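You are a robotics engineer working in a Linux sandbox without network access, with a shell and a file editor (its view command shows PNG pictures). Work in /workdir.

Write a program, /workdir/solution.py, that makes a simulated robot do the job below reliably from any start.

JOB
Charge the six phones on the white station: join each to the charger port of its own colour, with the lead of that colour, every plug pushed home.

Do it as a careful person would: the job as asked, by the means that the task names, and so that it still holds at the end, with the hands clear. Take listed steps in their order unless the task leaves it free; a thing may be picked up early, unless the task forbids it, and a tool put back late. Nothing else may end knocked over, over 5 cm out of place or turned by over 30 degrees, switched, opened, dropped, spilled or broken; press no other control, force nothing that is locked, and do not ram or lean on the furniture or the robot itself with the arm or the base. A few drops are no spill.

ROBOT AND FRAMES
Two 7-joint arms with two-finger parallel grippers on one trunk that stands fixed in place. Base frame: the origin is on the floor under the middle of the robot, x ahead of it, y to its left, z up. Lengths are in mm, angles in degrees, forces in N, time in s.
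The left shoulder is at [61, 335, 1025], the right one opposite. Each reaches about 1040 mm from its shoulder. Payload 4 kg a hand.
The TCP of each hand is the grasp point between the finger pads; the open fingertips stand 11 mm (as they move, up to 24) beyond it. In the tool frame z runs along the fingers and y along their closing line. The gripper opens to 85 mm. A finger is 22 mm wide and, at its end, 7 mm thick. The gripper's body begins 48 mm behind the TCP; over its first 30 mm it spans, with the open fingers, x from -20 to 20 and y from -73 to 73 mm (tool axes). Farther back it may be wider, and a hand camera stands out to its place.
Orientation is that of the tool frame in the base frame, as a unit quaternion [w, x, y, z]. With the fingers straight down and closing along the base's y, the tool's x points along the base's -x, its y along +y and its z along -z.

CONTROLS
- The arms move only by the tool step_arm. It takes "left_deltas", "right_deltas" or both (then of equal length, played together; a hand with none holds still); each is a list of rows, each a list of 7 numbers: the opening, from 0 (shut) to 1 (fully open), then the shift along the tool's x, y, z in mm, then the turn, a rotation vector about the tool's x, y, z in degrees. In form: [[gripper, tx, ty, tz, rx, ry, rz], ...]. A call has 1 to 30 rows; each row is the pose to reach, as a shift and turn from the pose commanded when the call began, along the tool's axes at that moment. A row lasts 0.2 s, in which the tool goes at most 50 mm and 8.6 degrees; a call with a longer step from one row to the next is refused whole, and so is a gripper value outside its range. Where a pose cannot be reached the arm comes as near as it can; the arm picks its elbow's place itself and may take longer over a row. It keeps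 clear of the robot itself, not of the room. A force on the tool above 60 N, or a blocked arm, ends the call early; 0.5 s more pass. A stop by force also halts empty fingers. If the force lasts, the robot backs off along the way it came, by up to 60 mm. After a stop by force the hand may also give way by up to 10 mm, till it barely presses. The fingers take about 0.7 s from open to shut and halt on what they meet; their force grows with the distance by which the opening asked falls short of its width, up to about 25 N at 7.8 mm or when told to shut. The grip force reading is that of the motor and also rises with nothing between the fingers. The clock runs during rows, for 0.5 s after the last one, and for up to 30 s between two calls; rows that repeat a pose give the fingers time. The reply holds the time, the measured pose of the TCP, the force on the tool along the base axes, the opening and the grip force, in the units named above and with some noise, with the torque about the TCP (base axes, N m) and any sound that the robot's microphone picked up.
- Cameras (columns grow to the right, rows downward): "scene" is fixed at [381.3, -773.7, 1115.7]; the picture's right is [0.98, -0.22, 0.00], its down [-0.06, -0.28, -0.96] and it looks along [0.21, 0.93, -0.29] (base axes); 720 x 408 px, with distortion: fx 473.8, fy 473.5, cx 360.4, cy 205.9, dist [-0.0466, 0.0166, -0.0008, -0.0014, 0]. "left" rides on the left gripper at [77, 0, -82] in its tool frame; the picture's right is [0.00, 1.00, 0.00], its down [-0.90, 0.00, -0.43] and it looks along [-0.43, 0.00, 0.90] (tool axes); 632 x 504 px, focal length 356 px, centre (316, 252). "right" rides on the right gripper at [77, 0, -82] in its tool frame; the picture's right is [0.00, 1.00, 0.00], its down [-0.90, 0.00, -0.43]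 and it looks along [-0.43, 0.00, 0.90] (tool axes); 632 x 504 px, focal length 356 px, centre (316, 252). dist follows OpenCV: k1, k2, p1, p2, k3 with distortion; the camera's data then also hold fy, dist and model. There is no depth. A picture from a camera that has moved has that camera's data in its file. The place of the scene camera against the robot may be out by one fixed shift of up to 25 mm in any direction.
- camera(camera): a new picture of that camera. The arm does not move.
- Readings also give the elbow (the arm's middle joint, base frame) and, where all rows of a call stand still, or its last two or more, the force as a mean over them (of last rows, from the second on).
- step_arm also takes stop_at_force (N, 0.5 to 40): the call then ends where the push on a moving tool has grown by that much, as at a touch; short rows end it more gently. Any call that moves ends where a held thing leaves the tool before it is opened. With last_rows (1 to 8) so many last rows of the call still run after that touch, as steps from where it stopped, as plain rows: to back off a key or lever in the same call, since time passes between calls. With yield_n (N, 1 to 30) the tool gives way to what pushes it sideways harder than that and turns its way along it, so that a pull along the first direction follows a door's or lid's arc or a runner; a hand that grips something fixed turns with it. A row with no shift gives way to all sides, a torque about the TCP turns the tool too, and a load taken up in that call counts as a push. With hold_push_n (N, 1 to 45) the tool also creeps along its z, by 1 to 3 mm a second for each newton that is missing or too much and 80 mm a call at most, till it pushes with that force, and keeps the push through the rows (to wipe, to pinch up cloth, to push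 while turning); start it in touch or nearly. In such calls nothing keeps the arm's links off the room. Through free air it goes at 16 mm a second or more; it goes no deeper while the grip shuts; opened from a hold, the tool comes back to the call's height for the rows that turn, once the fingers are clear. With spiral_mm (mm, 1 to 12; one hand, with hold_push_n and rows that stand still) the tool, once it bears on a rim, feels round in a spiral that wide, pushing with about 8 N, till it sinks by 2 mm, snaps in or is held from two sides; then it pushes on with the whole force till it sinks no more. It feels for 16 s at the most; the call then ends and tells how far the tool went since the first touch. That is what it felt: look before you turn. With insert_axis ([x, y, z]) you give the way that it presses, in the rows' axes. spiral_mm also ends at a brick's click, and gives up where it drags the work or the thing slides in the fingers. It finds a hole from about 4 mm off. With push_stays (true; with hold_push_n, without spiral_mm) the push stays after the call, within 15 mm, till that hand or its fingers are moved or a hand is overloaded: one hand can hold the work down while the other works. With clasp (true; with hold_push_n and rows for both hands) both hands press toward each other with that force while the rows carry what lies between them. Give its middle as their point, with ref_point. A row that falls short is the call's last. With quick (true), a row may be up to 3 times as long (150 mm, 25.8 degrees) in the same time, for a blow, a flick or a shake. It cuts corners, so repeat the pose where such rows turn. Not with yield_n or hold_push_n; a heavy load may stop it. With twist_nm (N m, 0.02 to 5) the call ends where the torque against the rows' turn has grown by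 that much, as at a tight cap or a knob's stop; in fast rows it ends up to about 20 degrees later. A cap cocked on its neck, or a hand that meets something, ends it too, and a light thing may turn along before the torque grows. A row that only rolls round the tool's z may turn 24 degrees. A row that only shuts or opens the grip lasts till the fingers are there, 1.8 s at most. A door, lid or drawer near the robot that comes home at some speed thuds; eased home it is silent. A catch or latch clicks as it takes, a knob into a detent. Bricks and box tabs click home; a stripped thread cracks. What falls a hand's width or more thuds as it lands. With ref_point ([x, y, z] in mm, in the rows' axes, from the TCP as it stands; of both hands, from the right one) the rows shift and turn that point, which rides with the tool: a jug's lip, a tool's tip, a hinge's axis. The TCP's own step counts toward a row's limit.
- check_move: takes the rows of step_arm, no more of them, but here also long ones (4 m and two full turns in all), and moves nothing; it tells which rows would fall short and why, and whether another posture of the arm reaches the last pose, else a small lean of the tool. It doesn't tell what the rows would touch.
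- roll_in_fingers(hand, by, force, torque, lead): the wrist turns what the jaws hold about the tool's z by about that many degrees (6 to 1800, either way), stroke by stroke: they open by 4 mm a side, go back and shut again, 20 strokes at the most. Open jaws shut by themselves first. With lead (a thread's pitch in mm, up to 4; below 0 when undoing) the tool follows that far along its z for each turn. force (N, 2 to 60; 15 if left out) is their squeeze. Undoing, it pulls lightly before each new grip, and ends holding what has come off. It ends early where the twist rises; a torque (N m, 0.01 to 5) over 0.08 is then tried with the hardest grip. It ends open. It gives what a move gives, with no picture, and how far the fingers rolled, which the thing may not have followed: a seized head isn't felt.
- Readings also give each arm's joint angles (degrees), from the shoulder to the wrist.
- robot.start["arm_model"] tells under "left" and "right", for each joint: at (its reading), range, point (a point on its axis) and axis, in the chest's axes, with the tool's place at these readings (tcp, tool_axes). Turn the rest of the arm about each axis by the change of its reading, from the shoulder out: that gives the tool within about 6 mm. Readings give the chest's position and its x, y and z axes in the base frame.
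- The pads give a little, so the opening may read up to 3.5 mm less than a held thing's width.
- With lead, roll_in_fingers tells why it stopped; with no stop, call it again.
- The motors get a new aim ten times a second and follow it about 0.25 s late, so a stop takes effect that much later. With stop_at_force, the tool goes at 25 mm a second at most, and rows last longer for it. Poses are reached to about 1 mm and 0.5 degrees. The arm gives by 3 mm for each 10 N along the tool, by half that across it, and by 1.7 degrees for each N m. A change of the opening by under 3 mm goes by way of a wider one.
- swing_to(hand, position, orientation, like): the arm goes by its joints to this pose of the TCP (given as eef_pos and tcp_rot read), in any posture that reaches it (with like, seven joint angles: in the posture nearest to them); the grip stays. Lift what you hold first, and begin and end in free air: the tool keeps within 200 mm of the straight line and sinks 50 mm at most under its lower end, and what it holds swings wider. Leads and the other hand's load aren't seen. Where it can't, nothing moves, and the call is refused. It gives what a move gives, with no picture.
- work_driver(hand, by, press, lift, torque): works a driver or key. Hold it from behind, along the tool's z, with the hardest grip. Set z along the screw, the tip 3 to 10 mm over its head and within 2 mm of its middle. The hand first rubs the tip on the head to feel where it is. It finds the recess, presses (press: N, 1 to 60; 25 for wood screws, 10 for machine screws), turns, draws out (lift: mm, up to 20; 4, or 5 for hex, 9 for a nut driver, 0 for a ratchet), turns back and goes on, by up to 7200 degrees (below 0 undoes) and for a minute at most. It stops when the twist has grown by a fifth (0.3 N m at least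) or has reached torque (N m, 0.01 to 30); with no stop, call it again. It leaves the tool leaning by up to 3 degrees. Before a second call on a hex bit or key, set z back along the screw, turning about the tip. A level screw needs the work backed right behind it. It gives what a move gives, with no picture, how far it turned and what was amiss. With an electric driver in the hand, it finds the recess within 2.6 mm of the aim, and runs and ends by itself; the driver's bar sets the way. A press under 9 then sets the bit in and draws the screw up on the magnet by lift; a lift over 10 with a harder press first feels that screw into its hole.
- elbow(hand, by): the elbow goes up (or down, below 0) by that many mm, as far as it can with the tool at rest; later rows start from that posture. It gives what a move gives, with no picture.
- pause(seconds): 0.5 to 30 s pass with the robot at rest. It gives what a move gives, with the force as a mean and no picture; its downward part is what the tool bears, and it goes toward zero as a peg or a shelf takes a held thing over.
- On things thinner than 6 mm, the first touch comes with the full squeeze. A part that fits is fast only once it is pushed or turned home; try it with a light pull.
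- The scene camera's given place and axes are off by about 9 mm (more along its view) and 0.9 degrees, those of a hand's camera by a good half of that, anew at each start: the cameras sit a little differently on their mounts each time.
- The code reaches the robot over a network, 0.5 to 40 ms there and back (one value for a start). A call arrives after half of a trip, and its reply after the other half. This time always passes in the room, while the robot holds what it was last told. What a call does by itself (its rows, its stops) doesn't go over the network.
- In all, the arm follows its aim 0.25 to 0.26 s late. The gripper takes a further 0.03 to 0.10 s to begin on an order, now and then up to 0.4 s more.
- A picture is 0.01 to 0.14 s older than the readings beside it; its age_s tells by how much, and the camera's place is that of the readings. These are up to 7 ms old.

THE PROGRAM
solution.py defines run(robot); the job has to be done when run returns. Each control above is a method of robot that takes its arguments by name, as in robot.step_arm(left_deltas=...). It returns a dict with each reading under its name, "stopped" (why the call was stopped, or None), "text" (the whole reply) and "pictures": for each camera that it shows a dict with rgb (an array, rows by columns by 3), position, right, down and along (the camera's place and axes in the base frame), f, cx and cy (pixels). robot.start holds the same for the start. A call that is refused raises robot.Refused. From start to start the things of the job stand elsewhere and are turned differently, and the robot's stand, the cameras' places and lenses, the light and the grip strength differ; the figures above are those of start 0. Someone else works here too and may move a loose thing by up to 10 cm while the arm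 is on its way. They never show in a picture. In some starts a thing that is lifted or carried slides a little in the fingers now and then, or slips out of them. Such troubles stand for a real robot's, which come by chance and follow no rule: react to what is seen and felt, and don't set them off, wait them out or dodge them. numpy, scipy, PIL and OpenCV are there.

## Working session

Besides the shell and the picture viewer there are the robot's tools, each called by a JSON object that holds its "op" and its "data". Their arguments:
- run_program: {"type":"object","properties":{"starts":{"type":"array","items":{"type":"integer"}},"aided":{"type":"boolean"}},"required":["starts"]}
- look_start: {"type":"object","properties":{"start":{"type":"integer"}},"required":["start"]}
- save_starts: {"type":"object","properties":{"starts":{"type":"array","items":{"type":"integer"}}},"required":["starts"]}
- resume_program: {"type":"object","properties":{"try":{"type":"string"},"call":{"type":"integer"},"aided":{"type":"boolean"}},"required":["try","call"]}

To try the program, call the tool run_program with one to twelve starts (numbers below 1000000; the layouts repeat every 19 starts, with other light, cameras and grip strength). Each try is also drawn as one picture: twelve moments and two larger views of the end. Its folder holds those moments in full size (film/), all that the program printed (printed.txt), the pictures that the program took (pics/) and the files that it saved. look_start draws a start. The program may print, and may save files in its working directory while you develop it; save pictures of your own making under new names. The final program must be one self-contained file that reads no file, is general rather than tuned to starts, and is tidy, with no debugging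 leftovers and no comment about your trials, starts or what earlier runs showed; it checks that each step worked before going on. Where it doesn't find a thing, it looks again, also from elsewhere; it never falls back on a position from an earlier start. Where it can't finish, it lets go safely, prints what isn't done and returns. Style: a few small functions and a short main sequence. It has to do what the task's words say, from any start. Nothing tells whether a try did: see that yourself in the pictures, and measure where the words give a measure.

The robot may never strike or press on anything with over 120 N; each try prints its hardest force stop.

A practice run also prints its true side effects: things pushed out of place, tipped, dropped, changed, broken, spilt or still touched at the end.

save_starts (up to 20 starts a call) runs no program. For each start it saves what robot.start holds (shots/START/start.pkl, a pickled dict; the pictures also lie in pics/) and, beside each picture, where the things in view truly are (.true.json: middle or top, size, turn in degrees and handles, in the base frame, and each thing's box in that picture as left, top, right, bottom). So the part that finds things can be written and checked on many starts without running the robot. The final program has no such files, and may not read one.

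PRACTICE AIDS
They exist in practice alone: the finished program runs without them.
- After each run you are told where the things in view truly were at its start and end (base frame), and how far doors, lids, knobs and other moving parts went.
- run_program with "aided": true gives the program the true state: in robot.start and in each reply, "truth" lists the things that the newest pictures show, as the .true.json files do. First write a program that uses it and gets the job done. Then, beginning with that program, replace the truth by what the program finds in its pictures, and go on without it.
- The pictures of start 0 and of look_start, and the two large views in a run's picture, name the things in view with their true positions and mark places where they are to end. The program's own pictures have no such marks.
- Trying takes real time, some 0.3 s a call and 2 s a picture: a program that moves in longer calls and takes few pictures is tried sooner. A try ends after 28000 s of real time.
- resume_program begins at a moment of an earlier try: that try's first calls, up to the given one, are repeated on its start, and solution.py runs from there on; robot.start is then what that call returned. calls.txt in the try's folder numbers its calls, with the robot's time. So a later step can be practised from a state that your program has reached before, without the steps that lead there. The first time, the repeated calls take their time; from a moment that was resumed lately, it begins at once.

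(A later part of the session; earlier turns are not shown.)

View /tmp/m_scene0.png

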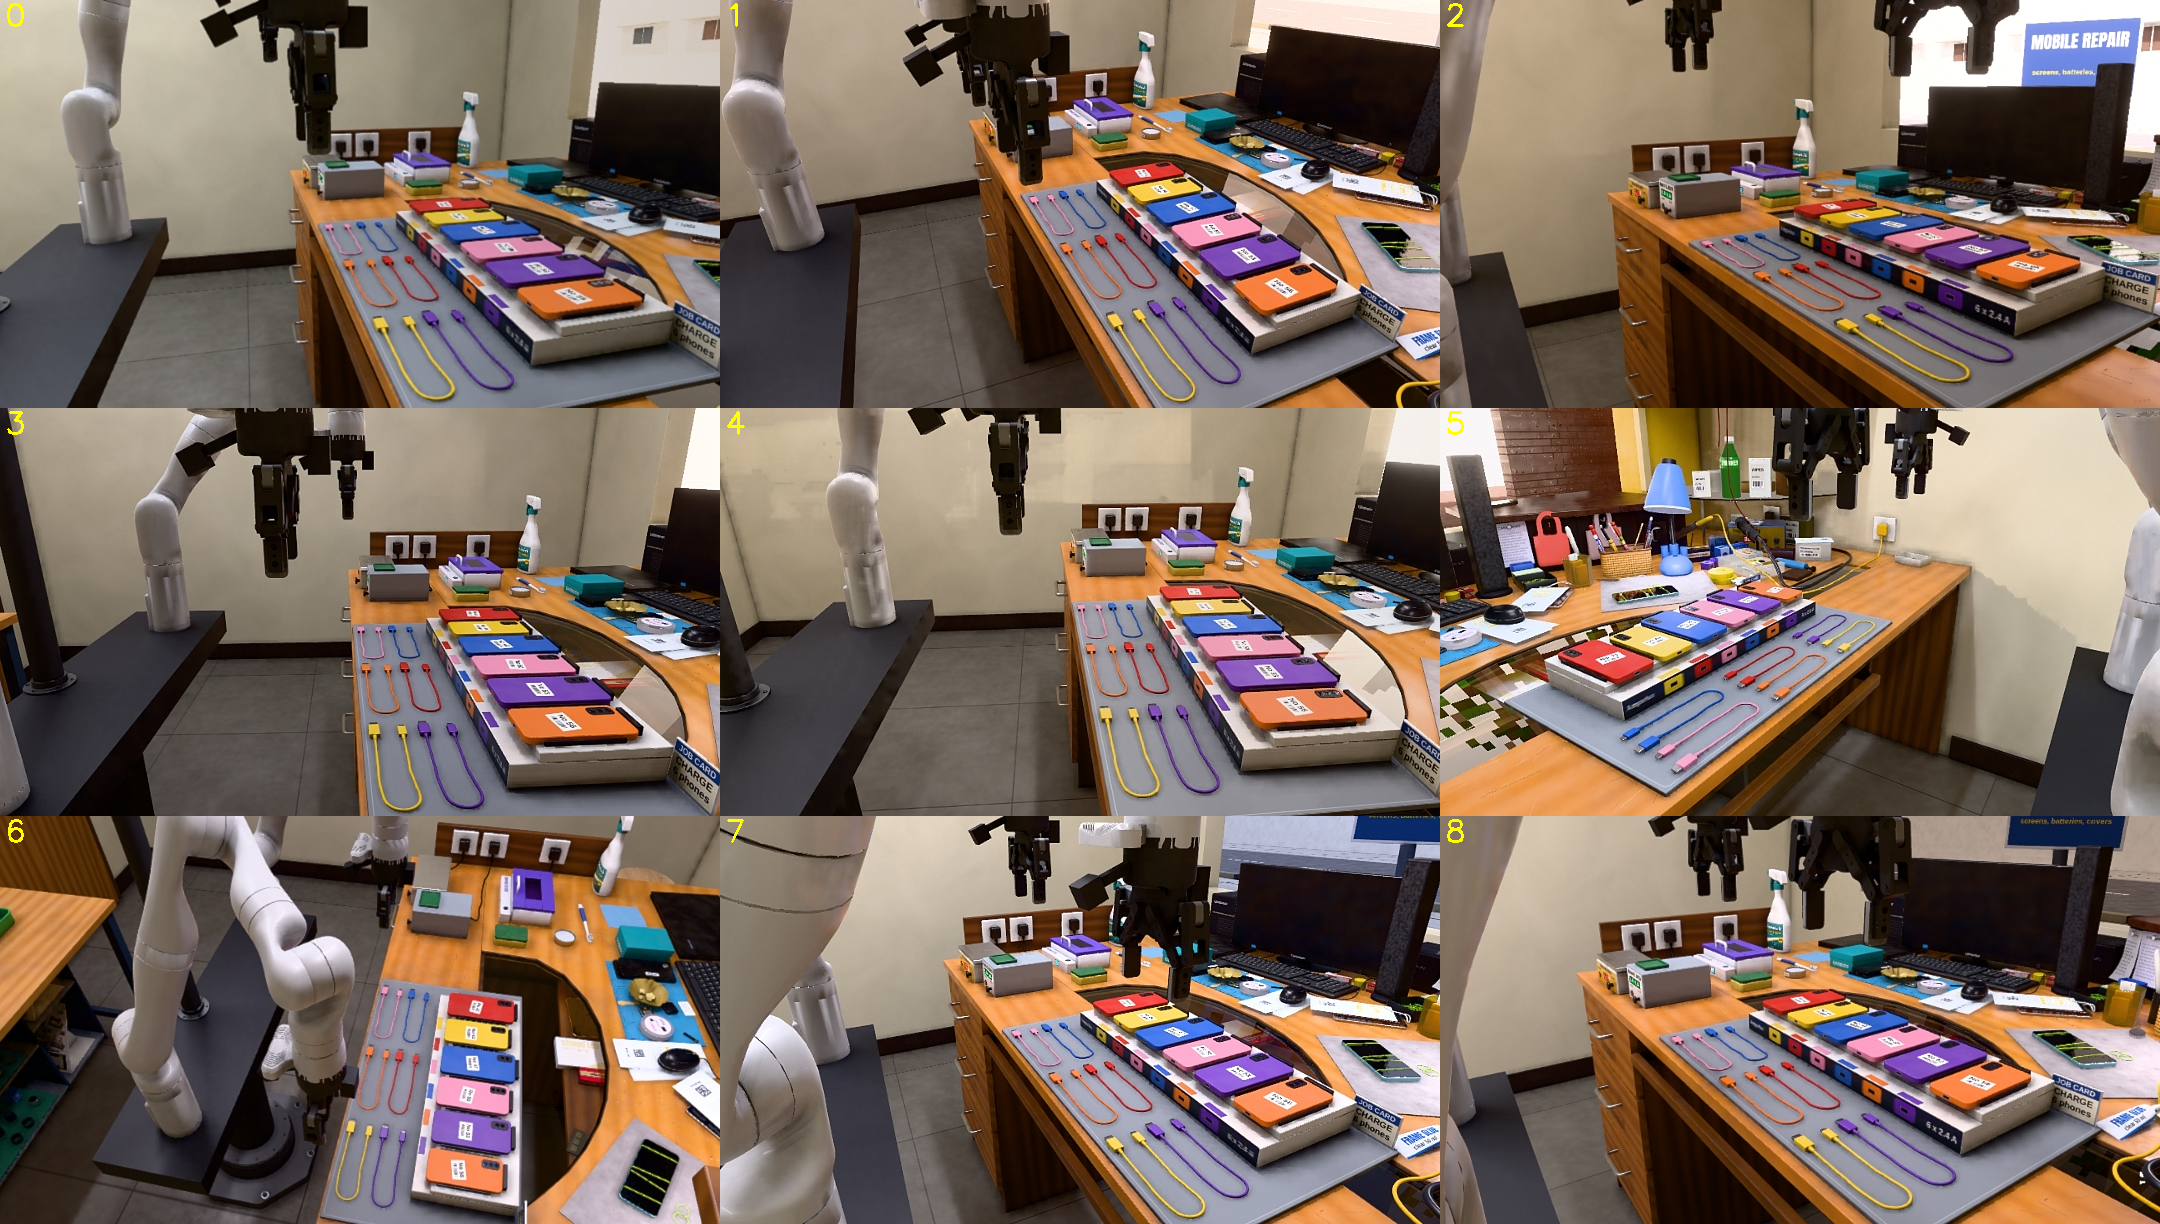

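View /tmp/m_right0.png

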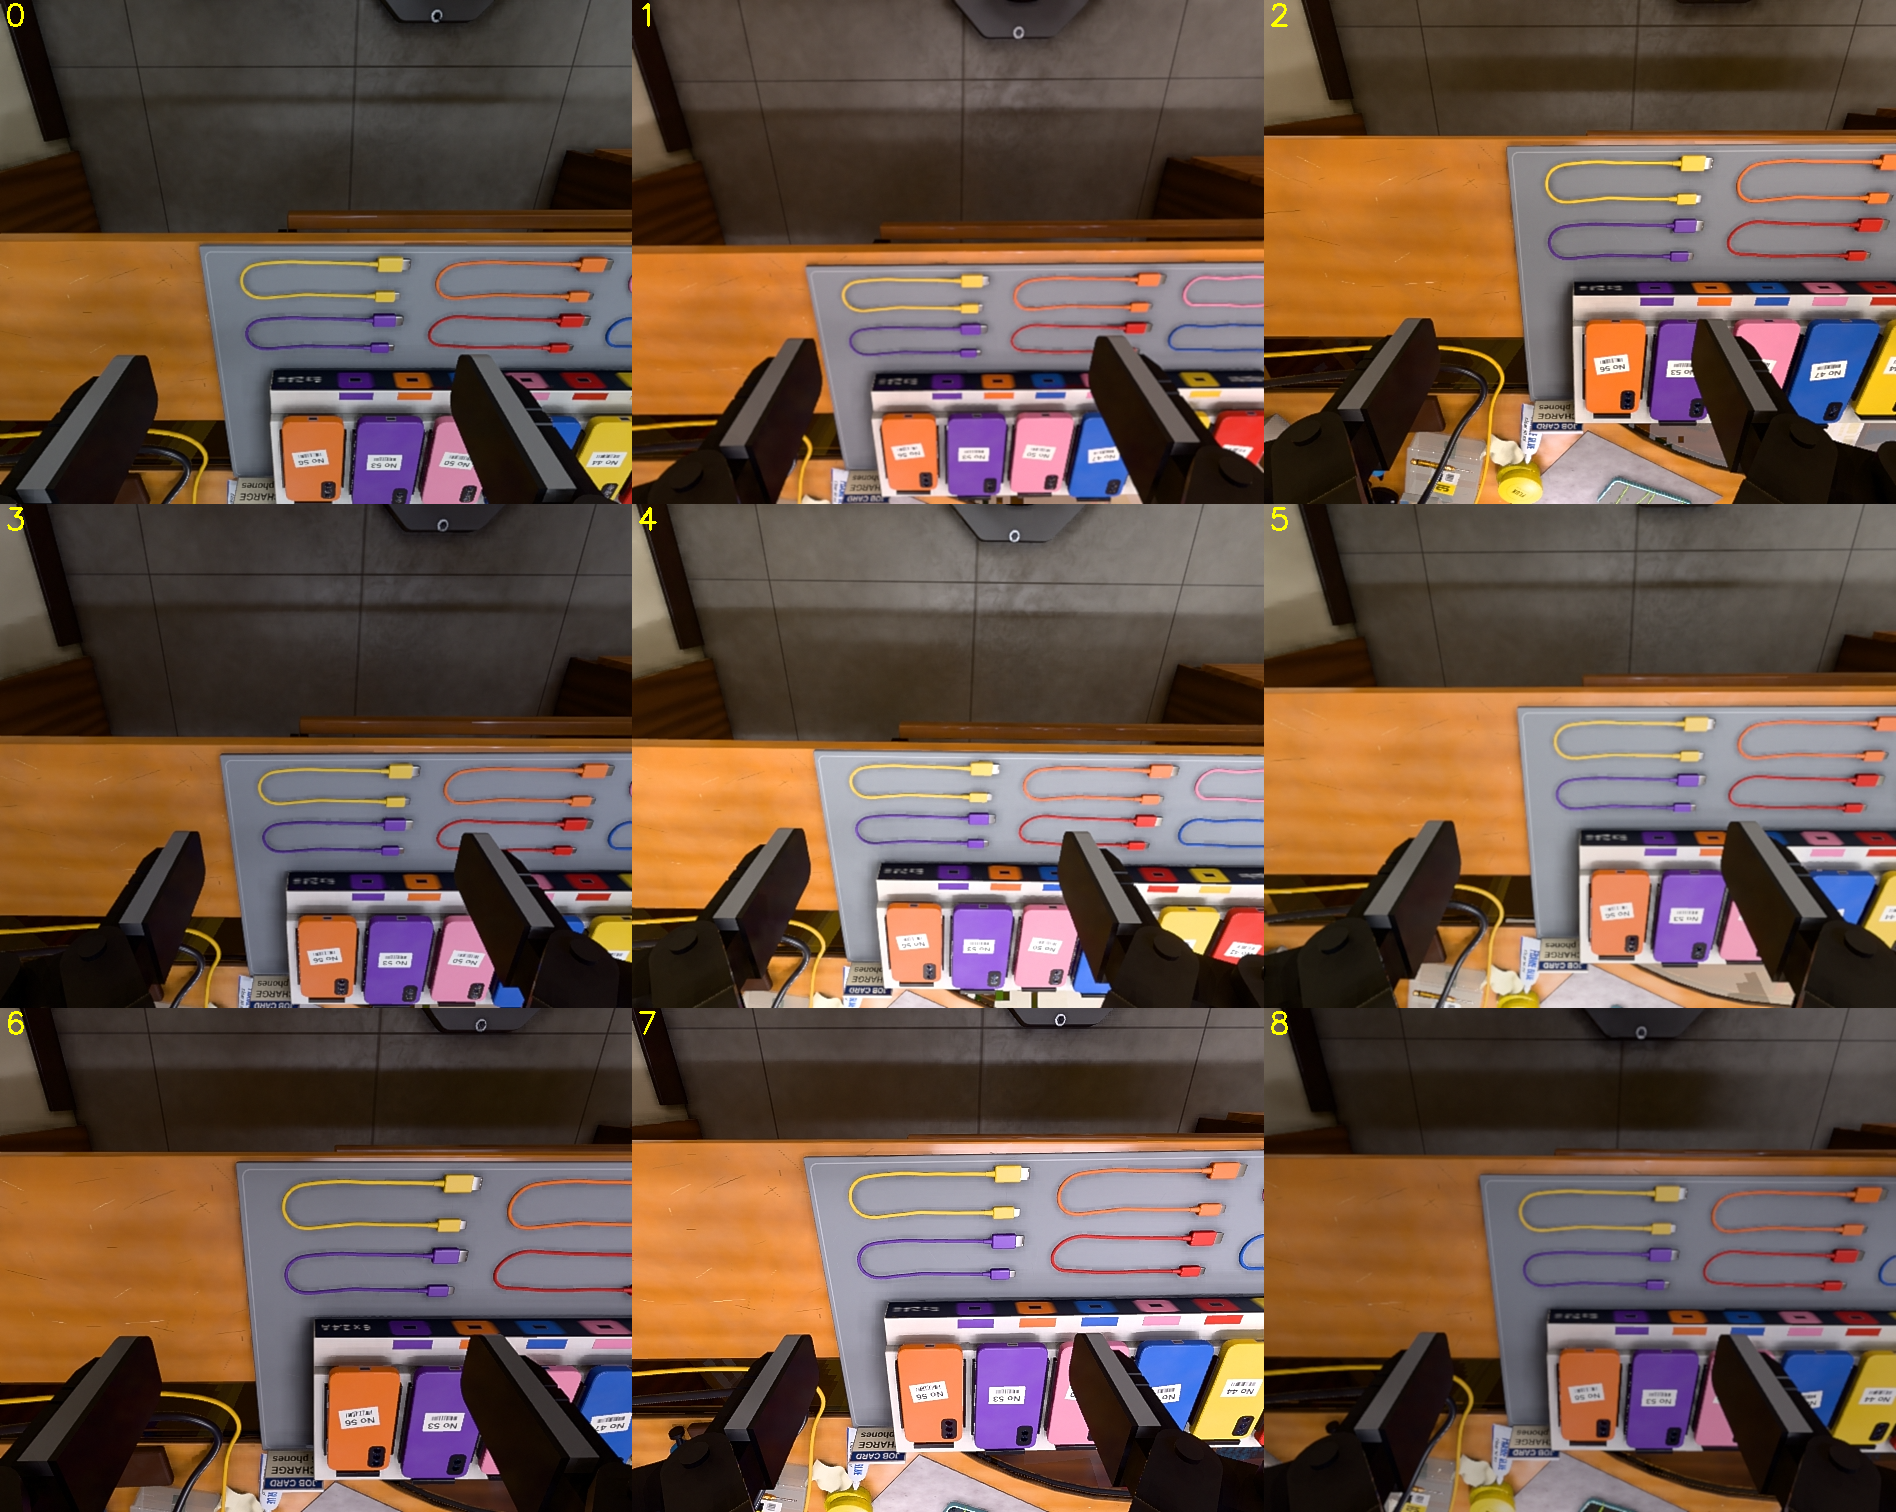

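```bash
cd /workdir; mkdir -p dev; cat > dev/base0.py <<'E'
import numpy as np, pickle, time
from scipy.spatial.transform import Rotation as Rot

DOWN = np.diag([-1.0, 1.0, -1.0])
def tool_rot(yaw=0.0, pitch=0.0):
    return Rot.from_euler('ZY', [yaw, -pitch], degrees=True).as_matrix() @ DOWN
def quat_mat(q):
    return Rot.from_quat([q[1], q[2], q[3], q[0]]).as_matrix()
N=[0]
class Arm:
    def __init__(s, robot, side):
        s.robot, s.side = robot, side
        s.read(robot.start)
        s.cp, s.cR = s.p.copy(), s.R.copy()
        s.g = min(1,s.width/85)
    def read(s, r):
        s.r = r
        s.p = np.array(r[s.side+'_eef_pos']); s.R = quat_mat(r[s.side+'_tcp_rot'])
        s.f = np.array(r[s.side+'_force']); s.width = r[s.side+'_width']
    def move(s, p=None, R=None, g=None, step=40, turn=8, hold=0, **kw):
        p = s.cp if p is None else np.array(p, float); R = s.cR if R is None else R
        if g is not None: s.g = g
        d = s.cR.T @ (p - s.cp); rv = Rot.from_matrix(s.cR.T @ R).as_rotvec(degrees=True)
        n = int(max(1, np.ceil(np.linalg.norm(d)/step), np.ceil(np.linalg.norm(rv)/turn)))
        n=min(n,30-hold)
        rows = [[s.g, *(d*k/n), *(rv*k/n)] for k in list(range(1, n+1))+[n]*hold]
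        r = s.robot.step_arm(**{s.side+'_deltas': [[float(x) for x in r] for r in rows]}, **kw)
        s.read(r)
        s.cp, s.cR = p, R
        if r['stopped'] or 'hold_push_n' in kw:
            s.cp, s.cR = s.p.copy(), s.R.copy()
        print('mv', s.side, r['t'], p.round(1), s.p, np.round(Rot.from_matrix(s.R@R.T).as_rotvec(degrees=True),2), s.f, s.width, r[s.side+'_gripper_force'], r['stopped'], list(r['pictures']))
        return r
    def look(s, name=None, cam=None):
        r = s.robot.camera(camera=cam or s.side)
        N[0]+=1
        pickle.dump(r, open(f'v{N[0]:03d}.pkl','wb'))
        return r
E
cat dev/base0.py > solution.py; cat >> solution.py <<'E'
def run(robot):
    a = Arm(robot,'right')
    t=time.time()
    r=a.move([600,-95,1000], tool_rot(),hold=2); print(r['text']); print(r.keys())
    r=a.look(); print(r['text'], r.keys()); print(r.get('truth'))
    for y in (-260,-100,60):
        a.move([660,y,860], tool_rot(),hold=2); r=a.look(); print(r.get('truth'))
    for y in (60,-100,-260):
        a.move([650,y,830], tool_rot(0,35),hold=2); r=a.look(); print(r.get('truth'))
    a.move([800,-100,950], tool_rot(0,0),hold=2); r=a.look(); print(r.get('truth'))
    a.move([590,-215,850], tool_rot(90),hold=2); r=a.look()
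    a.move([561,-215,810], tool_rot(90),hold=2); r=a.look()
    a.move([561,-215,810], tool_rot(90),g=0.19,hold=4); r=a.look(); a.look(cam='scene')
    a.move([561,-215,950], tool_rot(90),g=0.19,hold=4)
    print(time.time()-t)
E
```

```text
(no output)
```

{"op": "run_program", "data": {"starts": [0], "aided": true}}

```text
start 0: the program ran to its end; ended at 26 s after 24 calls; force stops 0; side effects: none; picture: runs/002_start0/film.png
truly, at the start (base frame, mm): red lead middle [633.0, -112.0, 770.0]; large red plug middle [614.0, -18.0, 772.0], turned 0.0 degrees; small red plug middle [654.0, -22.0, 771.0], turned 0.0 degrees; yellow lead middle [561.0, -325.0, 770.0]; large yellow plug middle [541.0, -231.0, 772.0], turned 0.0 degrees; small yellow plug middle [581.0, -235.0, 771.0], turned 0.0 degrees; blue lead middle [634.0, 100.0, 770.0]; large blue plug middle [615.0, 195.0, 772.0], turned 0.0 degrees; small blue plug middle [655.0, 191.0, 771.0], turned 0.0 degrees; pink lead middle [562.0, 101.0, 770.0]; large pink plug middle [543.0, 195.0, 772.0], turned 0.0 degrees; small pink plug middle [583.0, 191.0, 771.0], turned 0.0 degrees; purple lead middle [633.0, -325.0, 770.0]; large purple plug middle [613.0, -231.0, 772.0], turned 0.0 degrees; small purple plug middle [653.0, -235.0, 771.0], turned 0.0 degrees; orange lead middle [562.0, -112.0, 770.0]
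truly, at the end (base frame, mm): red lead middle [633.0, -112.0, 770.0]; large red plug middle [614.0, -18.0, 772.0], turned 0.0 degrees; small red plug middle [654.0, -22.0, 771.0], turned 0.0 degrees; yellow lead middle [561.0, -325.0, 770.0]; large yellow plug middle [541.0, -231.0, 772.0], turned 0.0 degrees; small yellow plug middle [581.0, -235.0, 771.0], turned 0.0 degrees; blue lead middle [634.0, 100.0, 770.0]; large blue plug middle [615.0, 195.0, 772.0], turned 0.0 degrees; small blue plug middle [655.0, 191.0, 771.0], turned 0.0 degrees; pink lead middle [562.0, 101.0, 770.0]; large pink plug middle [543.0, 195.0, 772.0], turned 0.0 degrees; small pink plug middle [583.0, 191.0, 771.0], turned 0.0 degrees; purple lead middle [633.0, -325.0, 770.0]; large purple plug middle [613.0, -231.0, 772.0], turned 0.0 degrees; small purple plug middle [653.0, -235.0, 771.0], turned 0.0 degrees; orange lead middle [562.0, -112.0, 770.0]
ntre': [561.0, -325.0, 770.0], 'corners': [[579.0, -383.0, 770.0], [581.0, -252.0, 771.0], [541.0, -252.0, 772.0], [548.0, -383.0, 770.0]], 'top_z': 772.0}, {'name': 'large yellow plug', 'centre': [541.0, -231.0, 772.0], 'size': [16.0, 8.0, 44.0], 'yaw': 0.0, 'tilt': 90, 'foot_top_z': [768.0, 776.0]}, {'name': 'small yellow plug', 'centre': [581.0, -235.0, 771.0], 'size': [12.0, 7.0, 38.0], 'yaw': 0.0, 'tilt': 90, 'foot_top_z': [768.0, 775.0]}, {'name': 'blue lead', 'centre': [634.0, 100.0, 770.0], 'corners': [[649.0, 40.0, 770.0], [655.0, 173.0, 771.0], [615.0, 174.0, 772.0], [618.0, 39.0, 770.0]], 'top_z': 772.0}, {'name': 'large blue plug', 'centre': [615.0, 195.0, 772.0], 'size': [16.0, 8.0, 44.0], 'yaw': 0.0, 'tilt': 90, 'foot_top_z': [768.0, 776.0]}, {'name': 'small blue plug', 'centre': [655.0, 191.0, 771.0], 'size': [12.0, 7.0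, 38.0], 'yaw': 0.0, 'tilt': 90, 'foot_top_z': [768.0, 775.0]}, {'name': 'pink lead', 'centre': [562.0, 101.0, 770.0], 'corners': [[577.0, 40.0, 770.0], [583.0, 174.0, 771.0], [543.0, 174.0, 772.0], [546.0, 39.0, 770.0]], 'top_z': 772.0}, {'name': 'large pink plug', 'centre': [543.0, 195.0, 772.0], 'size': [16.0, 8.0, 44.0], 'yaw': 0.0, 'tilt': 90, 'foot_top_z': [768.0, 776.0]}, {'name': 'small pink plug', 'centre': [583.0, 191.0, 771.0], 'size': [12.0, 7.0, 38.0], 'yaw': 0.0, 'tilt': 90, 'foot_top_z': [768.0, 775.0]}, {'name': 'purple lead', 'centre': [633.0, -325.0, 770.0], 'corners': [[651.0, -383.0, 770.0], [653.0, -253.0, 771.0], [613.0, -252.0, 772.0], [620.0, -384.0, 770.0]], 'top_z': 772.0}, {'name': 'large purple plug', 'centre': [613.0, -231.0, 772.0], 'size': [16.0, 8.0, 44.0], 'yaw': 0.0, 'tilt': 90, 'foot_top_z': [768.0, 776.0]}, {'name': 'small purple plug', 'centre': [653.0, -235.0, 771.0], 'size': [12.0, 7.0, 38.0], 'yaw': 0.0, 'tilt': 90, 'foot_top_z': [768.0, 775.0]}, {'name': 'orange lead', 'centre': [562.0, -112.0, 770.0], 'corners': [[580.0, -170.0, 770.0], [582.0, -39.0, 771.0], [542.0, -39.0, 772.0], [549.0, -170.0, 770.0]], 'top_z': 772.0}]
mv right 20.1 [ 590. -215.  850.] [ 655.4 -201.3  854.3] [  2.64  -6.61 -38.41] [ 0.2 -0.8  0.2] 85.1 0.1 None []
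mv right 21.4 [ 561. -215.  810.] [ 637.3 -182.3  810.6] [  2.48  -6.61 -38.31] [-0.5 -0.1 -0.7] 85.1 0.1 None []
mv right 23.6 [ 561. -215.  810.] [ 637.2 -182.3  810.5] [  2.48  -6.61 -38.31] [1.  1.5 0. ] 16.2 0.0 None []
mv right 25.7 [ 561. -215.  950.] [ 618.8 -182.4  951.7] [  2.48  -6.61 -38.31] [ 0.6 -0.1  1.3] 16.2 0.1 None []
52.79129767417908
```

```bash
cd /workdir; ls runs/002_start0 runs/002_start0/*/; cut -c1-260 runs/002_start0/printed.txt | head -80; cat runs/002_start0/calls.txt | cut -c1-200 | head
```

```text
runs/002_start0:
calls.txt
film
film.png
pics
printed.txt
solution.py
v001.pkl
v002.pkl
v003.pkl
v004.pkl
v005.pkl
v006.pkl
v007.pkl
v008.pkl
v009.pkl
v010.pkl
v011.pkl
v012.pkl

runs/002_start0/film/:
00_0s.png
01_6s.png
02_6s.png
03_12s.png
04_12s.png
05_17s.png
06_17s.png
07_24s.png
08_24s.png
09_24s.png
10_24s.png
11_26s.png

runs/002_start0/pics/:
000_left.json
000_left.png
000_right.json
000_right.png
000_scene.json
000_scene.png
002_right.json
002_right.png
004_right.json
004_right.png
007_right.json
007_right.png
009_right.json
009_right.png
011_right.json
011_right.png
014_right.json
014_right.png
016_right.json
016_right.png
019_right.json
019_right.png
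021_right.json
021_right.png
023_right.json
023_right.png
026_right.json
026_right.png
027_scene.json
027_scene.png
mv right 2.3 [ 600.  -95. 1000.] [ 599.2  -94.7 1000.3] [0. 0. 0.] [ 0.5  0.5 -0.1] 85.1 0.1 None []
t: 2.3
left_eef_pos: [431.6, 158.6, 1131.7]
left_tcp_rot: [0.0, 0.0, 1.0, 0.0]
left_force: [-0.1, -0.6, -0.3]
left_mean force: [-0.09, 0.01, 0.37]
left_wrist_torque: [-0.05, -0.02, 0.01]
left_width: 85.3
left_gripper_force: 0.1
left_joint angles: [10.3, 14.2, -19.5, 75.2, 4.7, 91.3, 150.8]
left_elbow: [161.6, 317.1, 1429.5]
right_eef_pos: [599.2, -94.7, 1000.3]
right_tcp_rot: [0.0, 0.0, 1.0, 0.0]
right_force: [0.5, 0.5, -0.1]
right_mean force: [0.58, 0.56, -0.13]
right_wrist_torque: [-0.02, -0.02, 0.01]
right_width: 85.1
right_gripper_force: 0.1
right_joint angles: [0.8, 54.5, -68.0, 53.6, 49.3, 95.6, 130.6]
right_elbow: [399.6, -335.2, 1273.7]
right joints allow a turn about the tool's z of: [330.0, -50.0]
chest position: [0.1, -0.1, 1024.7]
chest axes: [[1.0, 0.0001, 0.0], [-0.0001, 1.0, 0.0], [0.0, 0.0, 1.0]]
dict_keys(['stopped', 'text', 't', 'left_eef_pos', 'left_tcp_rot', 'left_force', 'left_mean force', 'left_wrist_torque', 'left_width', 'left_gripper_force', 'left_joint angles', 'left_elbow', 'right_eef_pos', 'right_tcp_rot', 'right_force', 'right_mean force',
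taken dict_keys(['stopped', 'text', 'taken', 'truth', 'pictures'])
[{'name': 'red lead', 'centre': [633.0, -112.0, 770.0], 'corners': [[646.0, -171.0, 770.0], [654.0, -40.0, 771.0], [614.0, -39.0, 772.0], [618.0, -168.0, 770.0]], 'top_z': 772.0}, {'name': 'large red plug', 'centre': [614.0, -18.0, 772.0], 'size': [16.0, 8.0, 
mv right 4.5 [ 660. -260.  860.] [ 659.7 -260.3  859.5] [0. 0. 0.] [-0.6 -0.3 -0.5] 85.1 0.1 None []
[{'name': 'red lead', 'centre': [633.0, -112.0, 770.0], 'corners': [[646.0, -171.0, 770.0], [654.0, -40.0, 771.0], [614.0, -39.0, 772.0], [618.0, -168.0, 770.0]], 'top_z': 772.0}, {'name': 'large red plug', 'centre': [614.0, -18.0, 772.0], 'size': [16.0, 8.0, 
mv right 6.2 [ 660. -100.  860.] [ 659.4 -100.2  860.1] [ 0.    0.   -0.11] [ 0.9  0.2 -0.2] 85.1 0.0 None []
[{'name': 'red lead', 'centre': [633.0, -112.0, 770.0], 'corners': [[646.0, -171.0, 770.0], [654.0, -40.0, 771.0], [614.0, -39.0, 772.0], [618.0, -168.0, 770.0]], 'top_z': 772.0}, {'name': 'large red plug', 'centre': [614.0, -18.0, 772.0], 'size': [16.0, 8.0, 
mv right 8.1 [660.  60. 860.] [660.7  60.4 859.9] [0. 0. 0.] [ 0.8 -0.4  0.3] 85.1 0.0 None []
[{'name': 'red lead', 'centre': [633.0, -112.0, 770.0], 'corners': [[646.0, -171.0, 770.0], [654.0, -40.0, 771.0], [614.0, -39.0, 772.0], [618.0, -168.0, 770.0]], 'top_z': 772.0}, {'name': 'large red plug', 'centre': [614.0, -18.0, 772.0], 'size': [16.0, 8.0, 
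mv right 10.3 [650.  60. 830.] [649.9  60.9 830.3] [-0.07 -0.02  0.22] [ 1.1 -0.7 -0.2] 85.1 0.0 None []
[{'name': 'red lead', 'centre': [633.0, -112.0, 770.0], 'corners': [[646.0, -171.0, 770.0], [654.0, -40.0, 771.0], [614.0, -39.0, 772.0], [618.0, -168.0, 770.0]], 'top_z': 772.0}, {'name': 'large red plug', 'centre': [614.0, -18.0, 772.0], 'size': [16.0, 8.0, 
mv right 12.0 [ 650. -100.  830.] [649.  -99.8 830. ] [-0.03 -0.02  0.11] [-0.1  0.3  0.2] 85.1 0.0 None []
[{'name': 'red lead', 'centre': [633.0, -112.0, 770.0], 'corners': [[646.0, -171.0, 770.0], [654.0, -40.0, 771.0], [614.0, -39.0, 772.0], [618.0, -168.0, 770.0]], 'top_z': 772.0}, {'name': 'large red plug', 'centre': [614.0, -18.0, 772.0], 'size': [16.0, 8.0, 
mv right 13.7 [ 650. -260.  830.] [ 650.3 -261.1  831. ] [ 0.04 -0.02  0.25] [ 0.5 -0.1  1.1] 85.1 0.0 None []
[{'name': 'red lead', 'centre': [633.0, -112.0, 770.0], 'corners': [[646.0, -171.0, 770.0], [654.0, -40.0, 771.0], [614.0, -39.0, 772.0], [618.0, -168.0, 770.0]], 'top_z': 772.0}, {'name': 'large red plug', 'centre': [614.0, -18.0, 772.0], 'size': [16.0, 8.0, 
mv right 17.1 [ 800. -100.  950.] [ 772.8 -130.   927.3] [ 0.   -7.    0.11] [ 0.2 -0.6  0.5] 85.1 0.2 None []
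[{'name': 'red lead', 'centre': [633.0, -112.0, 770.0], 'corners': [[646.0, -171.0, 770.0], [654.0, -40.0, 771.0], [614.0, -39.0, 772.0], [618.0, -168.0, 770.0]], 'top_z': 772.0}, {'name': 'large red plug', 'centre': [614.0, -18.0, 772.0], 'size': [16.0, 8.0, 
mv right 20.1 [ 590. -215.  850.] [ 655.4 -201.3  854.3] [  2.64  -6.61 -38.41] [ 0.2 -0.8  0.2] 85.1 0.1 None []
mv right 21.4 [ 561. -215.  810.] [ 637.3 -182.3  810.6] [  2.48  -6.61 -38.31] [-0.5 -0.1 -0.7] 85.1 0.1 None []
mv right 23.6 [ 561. -215.  810.] [ 637.2 -182.3  810.5] [  2.48  -6.61 -38.31] [1.  1.5 0. ] 16.2 0.0 None []
mv right 25.7 [ 561. -215.  950.] [ 618.8 -182.4  951.7] [  2.48  -6.61 -38.31] [ 0.6 -0.1  1.3] 16.2 0.1 None []
52.79129767417908
1 2.3 s step_arm
2 2.3 s camera
3 4.5 s step_arm
4 4.5 s camera
5 6.2 s step_arm
6 6.2 s camera
7 8.1 s step_arm
8 8.1 s camera
9 10.3 s step_arm
10 10.3 s camera
```

View /workdir/runs/002_start0/film.png

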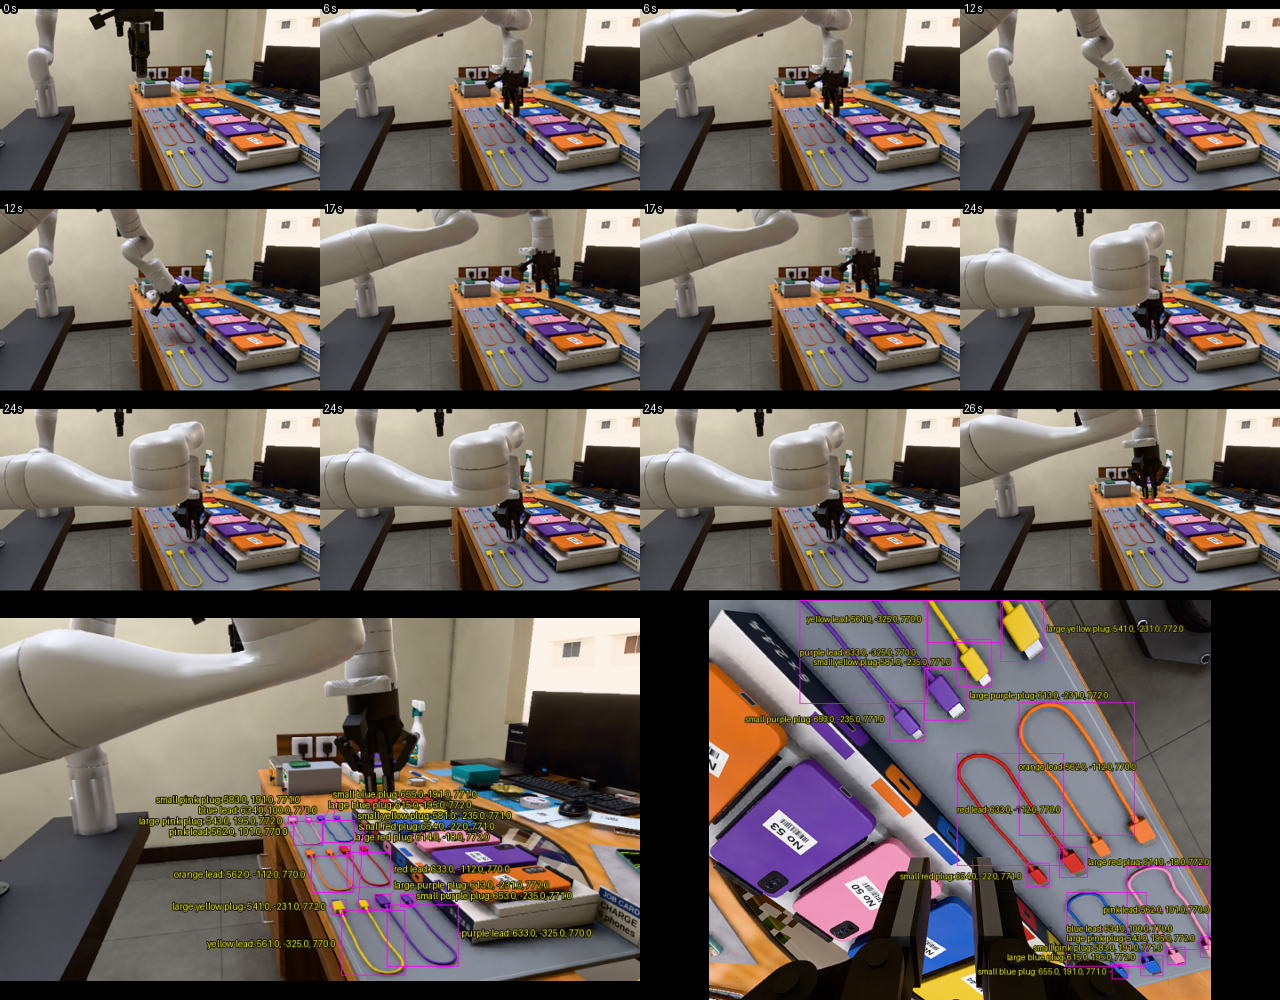

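```bash
cd /workdir; cat > dev/tile.py <<'E'
import sys,numpy as np,cv2
# tile.py out cols scale files...
out,cols,sc=sys.argv[1],int(sys.argv[2]),float(sys.argv[3])
ims=[]
for f in sys.argv[4:]:
    crop=None
    if ':' in f: f,c=f.split(':'); crop=[int(x) for x in c.split(',')]
    im=cv2.imread(f)
    if crop: im=im[crop[1]:crop[3],crop[0]:crop[2]]
    im=cv2.resize(im,None,fx=sc,fy=sc,interpolation=cv2.INTER_CUBIC if sc>1 else cv2.INTER_AREA)
    cv2.putText(im,f.split('/')[-1][:-4],(3,14),0,.5,(0,255,255),1)
    ims.append(im)
h=max(i.shape[0] for i in ims); w=max(i.shape[1] for i in ims)
rows=(len(ims)+cols-1)//cols
o=np.zeros((rows*h,cols*w,3),np.uint8)
for k,i in enumerate(ims): o[k//cols*h:k//cols*h+i.shape[0],k%cols*w:k%cols*w+i.shape[1]]=i
cv2.imwrite(out,o)
E
cd runs/002_start0/pics; python3 /workdir/dev/tile.py /tmp/a.png 2 1.3 002_right.png 007_right.png 011_right.png 016_right.png; cat 002_right.json; cat 007_right.json
```

```text
{"position": [522.1, -95.0, 1081.9], "right": [0.001, 1.0, 0.0001], "down": [0.9023, -0.0009, 0.4311], "along": [0.4311, -0.0003, -0.9023], "f": 356.2, "cx": 316.0, "cy": 252.0, "age_s": 0.024}{"position": [582.3, -100.5, 941.5], "right": [0.0016, 1.0, -0.0001], "down": [0.9021, -0.0013, 0.4315], "along": [0.4315, -0.0007, -0.9021], "f": 356.2, "cx": 316.0, "cy": 252.0, "age_s": 0.035}
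```

View /tmp/a.png

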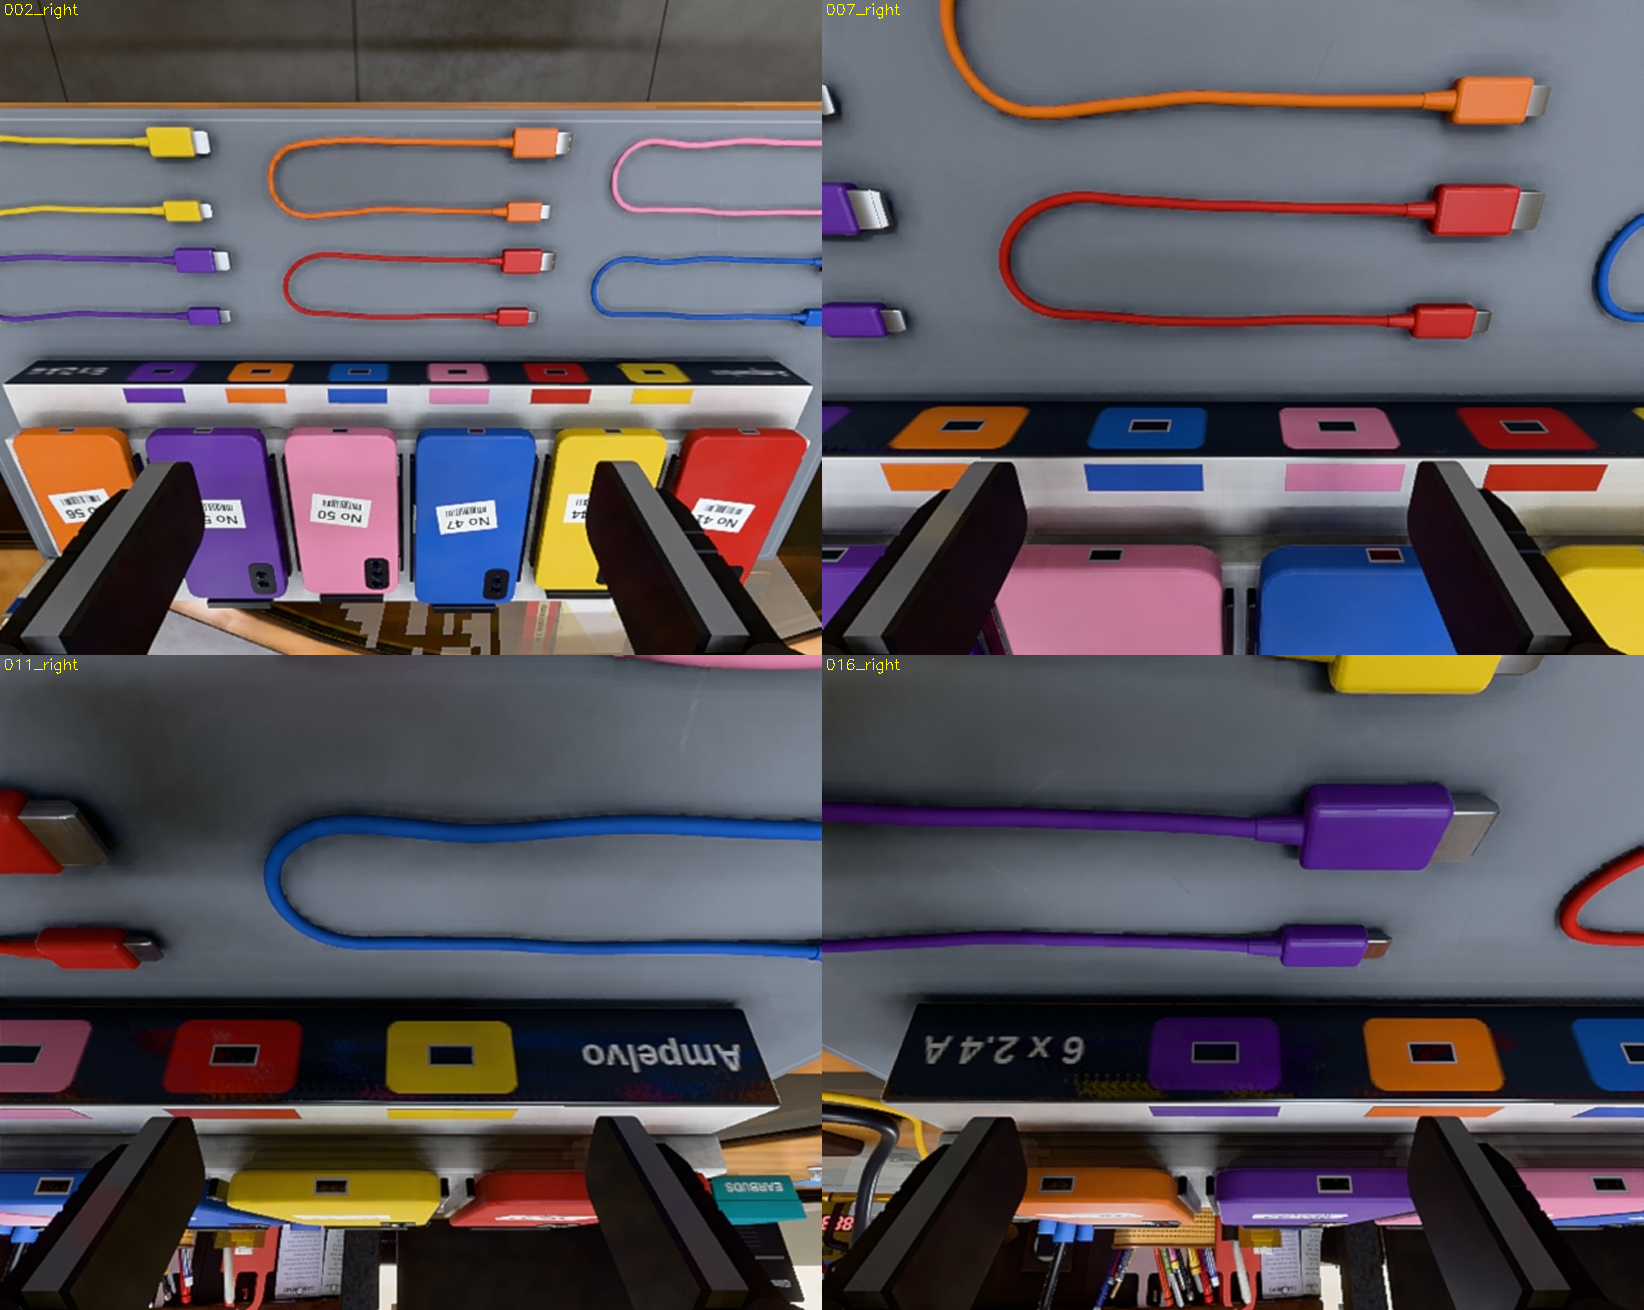

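```bash
cd /workdir; cat > dev/t1.py <<'E'
import pickle,numpy as np,cv2,glob
V=[pickle.load(open(f,'rb'))['pictures'] for f in sorted(glob.glob('runs/002_start0/v*.pkl'))]
V=[v['right'] for v in V if 'right' in v]
print(V[0].keys(), type(V[0]['right']),V[0]['right'])
def ray(v,u,w):
    d=np.array(v['along'])+(u-v['cx'])/v['f']*np.array(v['right'])+(w-v['cy'])/v['f']*np.array(v['down']); return np.array(v['position']),d/np.linalg.norm(d)
def tri(obs):
    A=np.zeros((3,3));b=np.zeros(3)
    for i,u,w in obs:
        o,d=ray(V[i],u,w);P=np.eye(3)-np.outer(d,d);A+=P;b+=P@o
    return np.linalg.solve(A,b).round(1)
def q(k,x,y):
    i=[0,2,4,6][k]; return (i,(x-(k%2)*822)/1.3,(y-(k//2)*655)/1.3)
print('red port',tri([q(0,555,372),q(1,1524,426),q(2,234,1055)]))
print('orange port',tri([q(0,260,371),q(1,962,425),q(3,1432,1052)]))
print('yellow port',tri([q(0,654,372),q(2,451,1055)]))
print('purple port',tri([q(0,161,371),q(3,1215,1052)]))
print('blue ph',tri([q(0,477,431),q(1,1384,555),q(2,52,1186)]))
print('pink ph',tri([q(0,340,431),q(1,1105,554),q(3,1610,1184)]))
print('orange ph',tri([q(0,67,431),q(3,1057,1184)]))
for i in range(19):
    s=pickle.load(open(f'shots/{i}/start.pkl','rb'))
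    from scipy.spatial.transform import Rotation as Rot
    o=[]
    for h in ('left','right'):
        q_=s[h+'_tcp_rot'];R=Rot.from_quat(q_[1:]+q_[:1]).as_matrix();p=s['pictures'][h]
        o+=[(R.T@(p['position']-np.array(s[h+'_eef_pos']))).round(1),(R.T@p['along']).round(3),np.round(s[h+'_joint angles'])]
    print(i,*o)
E
python3 dev/t1.py; cd runs/002_start0/pics; python3 /workdir/dev/tile.py /tmp/a.png 2 4 016_right.png:230,260,430,450 026_right.png:200,300,420,500 016_right.png:320,80,540,260 027_scene.png:330,150,550,330
```

```text
dict_keys(['position', 'right', 'down', 'along', 'f', 'cx', 'cy', 'age_s', 'rgb']) <class 'numpy.ndarray'> [1.e-03 1.e+00 1.e-04]
red port [688.    4.7 801.8]
orange port [ 686.7 -198.6  801.9]
yellow port [692.4  76.2 797.3]
purple port [ 690.1 -269.4  798.2]
blue ph [708.8 -54.4 839.9]
pink ph [ 708.6 -139.2  839.6]
orange ph [ 715.3 -322.3  835.4]
0 [ 76.5  -0.3 -81.7] [-0.431  0.     0.902] [ 10.  14. -20.  75.   5.  91. 151.] [ 77.4  -0.6 -82. ] [-0.432  0.001  0.902] [-49.  38. -90.  93.  38.  88. 137.]
1 [ 76.7  -0.1 -81.6] [-0.431 -0.001  0.902] [ -5.  18. -40.  88.  12.  78. 144.] [ 77.4   0.1 -81.8] [-0.431  0.     0.903] [-12.  14. -41.  90.   9.  80. 150.]
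2 [ 77.1   0.3 -81.5] [-0.431 -0.     0.902] [  8.  19. -30.  76.  10.  87. 143.] [ 76.2   0.1 -81.7] [-0.43  -0.     0.903] [  41.   27.   72.   82.  -25.   88. -151.]
3 [ 77.7  -0.5 -81.5] [-0.43   0.     0.903] [-14.  36. -62.  75.  32.  86. 135.] [ 77.5   0.4 -81.8] [-0.43   0.     0.903] [-50.  39. -91.  94.  39.  88. 137.]
4 [ 76.8  -0.6 -81.7] [-0.431 -0.     0.902] [-10.  13. -39.  88.   8.  82. 151.] [ 77.5   0.  -81.8] [-0.431 -0.     0.902] [-16.  18. -52.  88.  15.  81. 142.]
5 [ 76.4  -0.4 -81.4] [-0.431 -0.     0.902] [-41.  27. -89.  88.  27.  91. 133.] [ 77.1   0.  -81.9] [-0.43   0.001  0.903] [-28.  31. -68.  80.  28.  88. 142.]
6 [ 77.1   0.2 -81.5] [-0.43   0.     0.903] [ 14.  22. -24.  80.   9.  80. 142.] [ 76.4  -0.4 -81.9] [-0.43   0.     0.903] [  42.   28.   83.   98.  -28.   80. -134.]
7 [ 76.6  -0.3 -81.6] [-0.431 -0.001  0.903] [ 18.  22. -21.  73.   8.  86. 142.] [ 77.5  -0.2 -81.8] [-0.431 -0.     0.902] [-45.  32. -80.  91.  32.  84. 143.]
8 [ 77.3   0.3 -81.6] [-0.43  -0.001  0.903] [-18.  24. -47.  81.  18.  82. 151.] [ 76.5  -0.2 -81.8] [-0.431 -0.001  0.902] [ -7.  18. -44.  86.  13.  81. 143.]
9 [ 76.8   0.2 -81.5] [-0.431 -0.     0.902] [ -9.  12. -39.  80.   8.  90. 151.] [ 76.5  -0.5 -82.2] [-0.43  -0.     0.903] [  3.  18. -33.  77.  10.  88. 145.]
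10 [ 76.4   0.4 -81.5] [-0.431  0.     0.902] [-10.  12. -38.  84.   8.  86. 152.] [ 76.4  -0.2 -81.6] [-0.43   0.     0.903] [ -4.  30. -41.  76.  20.  81. 144.]
11 [ 76.2   0.7 -81. ] [-0.43  -0.002  0.903] [ 12.  22. -28.  80.  10.  81. 140.] [ 76.6  -0.8 -81.6] [-0.429 -0.001  0.903] [119. -34.  82.  91.  33.  94. 144.]
12 [ 77.2  -0.4 -81.5] [-0.43  -0.001  0.903] [ -8.  14. -39.  88.   9.  80. 149.] [ 77.1   0.2 -81.6] [-0.43   0.     0.903] [-36.  32. -72.  89.  31.  82. 142.]
13 [ 77.1  -0.5 -81.7] [-0.431 -0.001  0.903] [ 13.  21. -26.  73.   9.  88. 142.] [ 77.7  -0.2 -81.8] [-0.43  -0.     0.903] [-44.  30. -81.  83.  30.  91. 145.]
14 [ 77.8  -0.4 -81.2] [-0.432  0.001  0.902] [-38.  20. -76.  89.  19.  86. 142.] [ 77.8  -0.2 -81.9] [-0.432  0.002  0.902] [-14.  17. -50.  82.  13.  87. 145.]
15 [ 76.7  -0.4 -81.6] [-0.431 -0.     0.903] [  2.  25. -42.  84.  16.  78. 136.] [ 77.4   0.4 -81.7] [-0.431 -0.001  0.902] [-47.  33. -86.  87.  33.  90. 143.]
16 [ 76.8  -0.2 -81.5] [-0.431 -0.     0.902] [-10.  27. -40.  81.  17.  79. 149.] [ 77.7   0.2 -81.9] [-0.431  0.001  0.902] [-32.  32. -69.  87.  30.  82. 142.]
17 [ 77.2  -0.4 -81.4] [-0.431 -0.     0.902] [  4.  18. -33.  74.  10.  90. 144.] [ 77.3   0.3 -81.8] [-0.431  0.     0.902] [-30.  22. -71.  88.  21.  85. 138.]
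18 [ 76.6   0.1 -81.5] [-0.43  -0.002  0.903] [  6.  18. -29.  80.   9.  84. 145.] [ 76.7  -0.4 -82.1] [-0.431 -0.001  0.902] [-51.  34. -91.  85.  34.  95. 143.]
```

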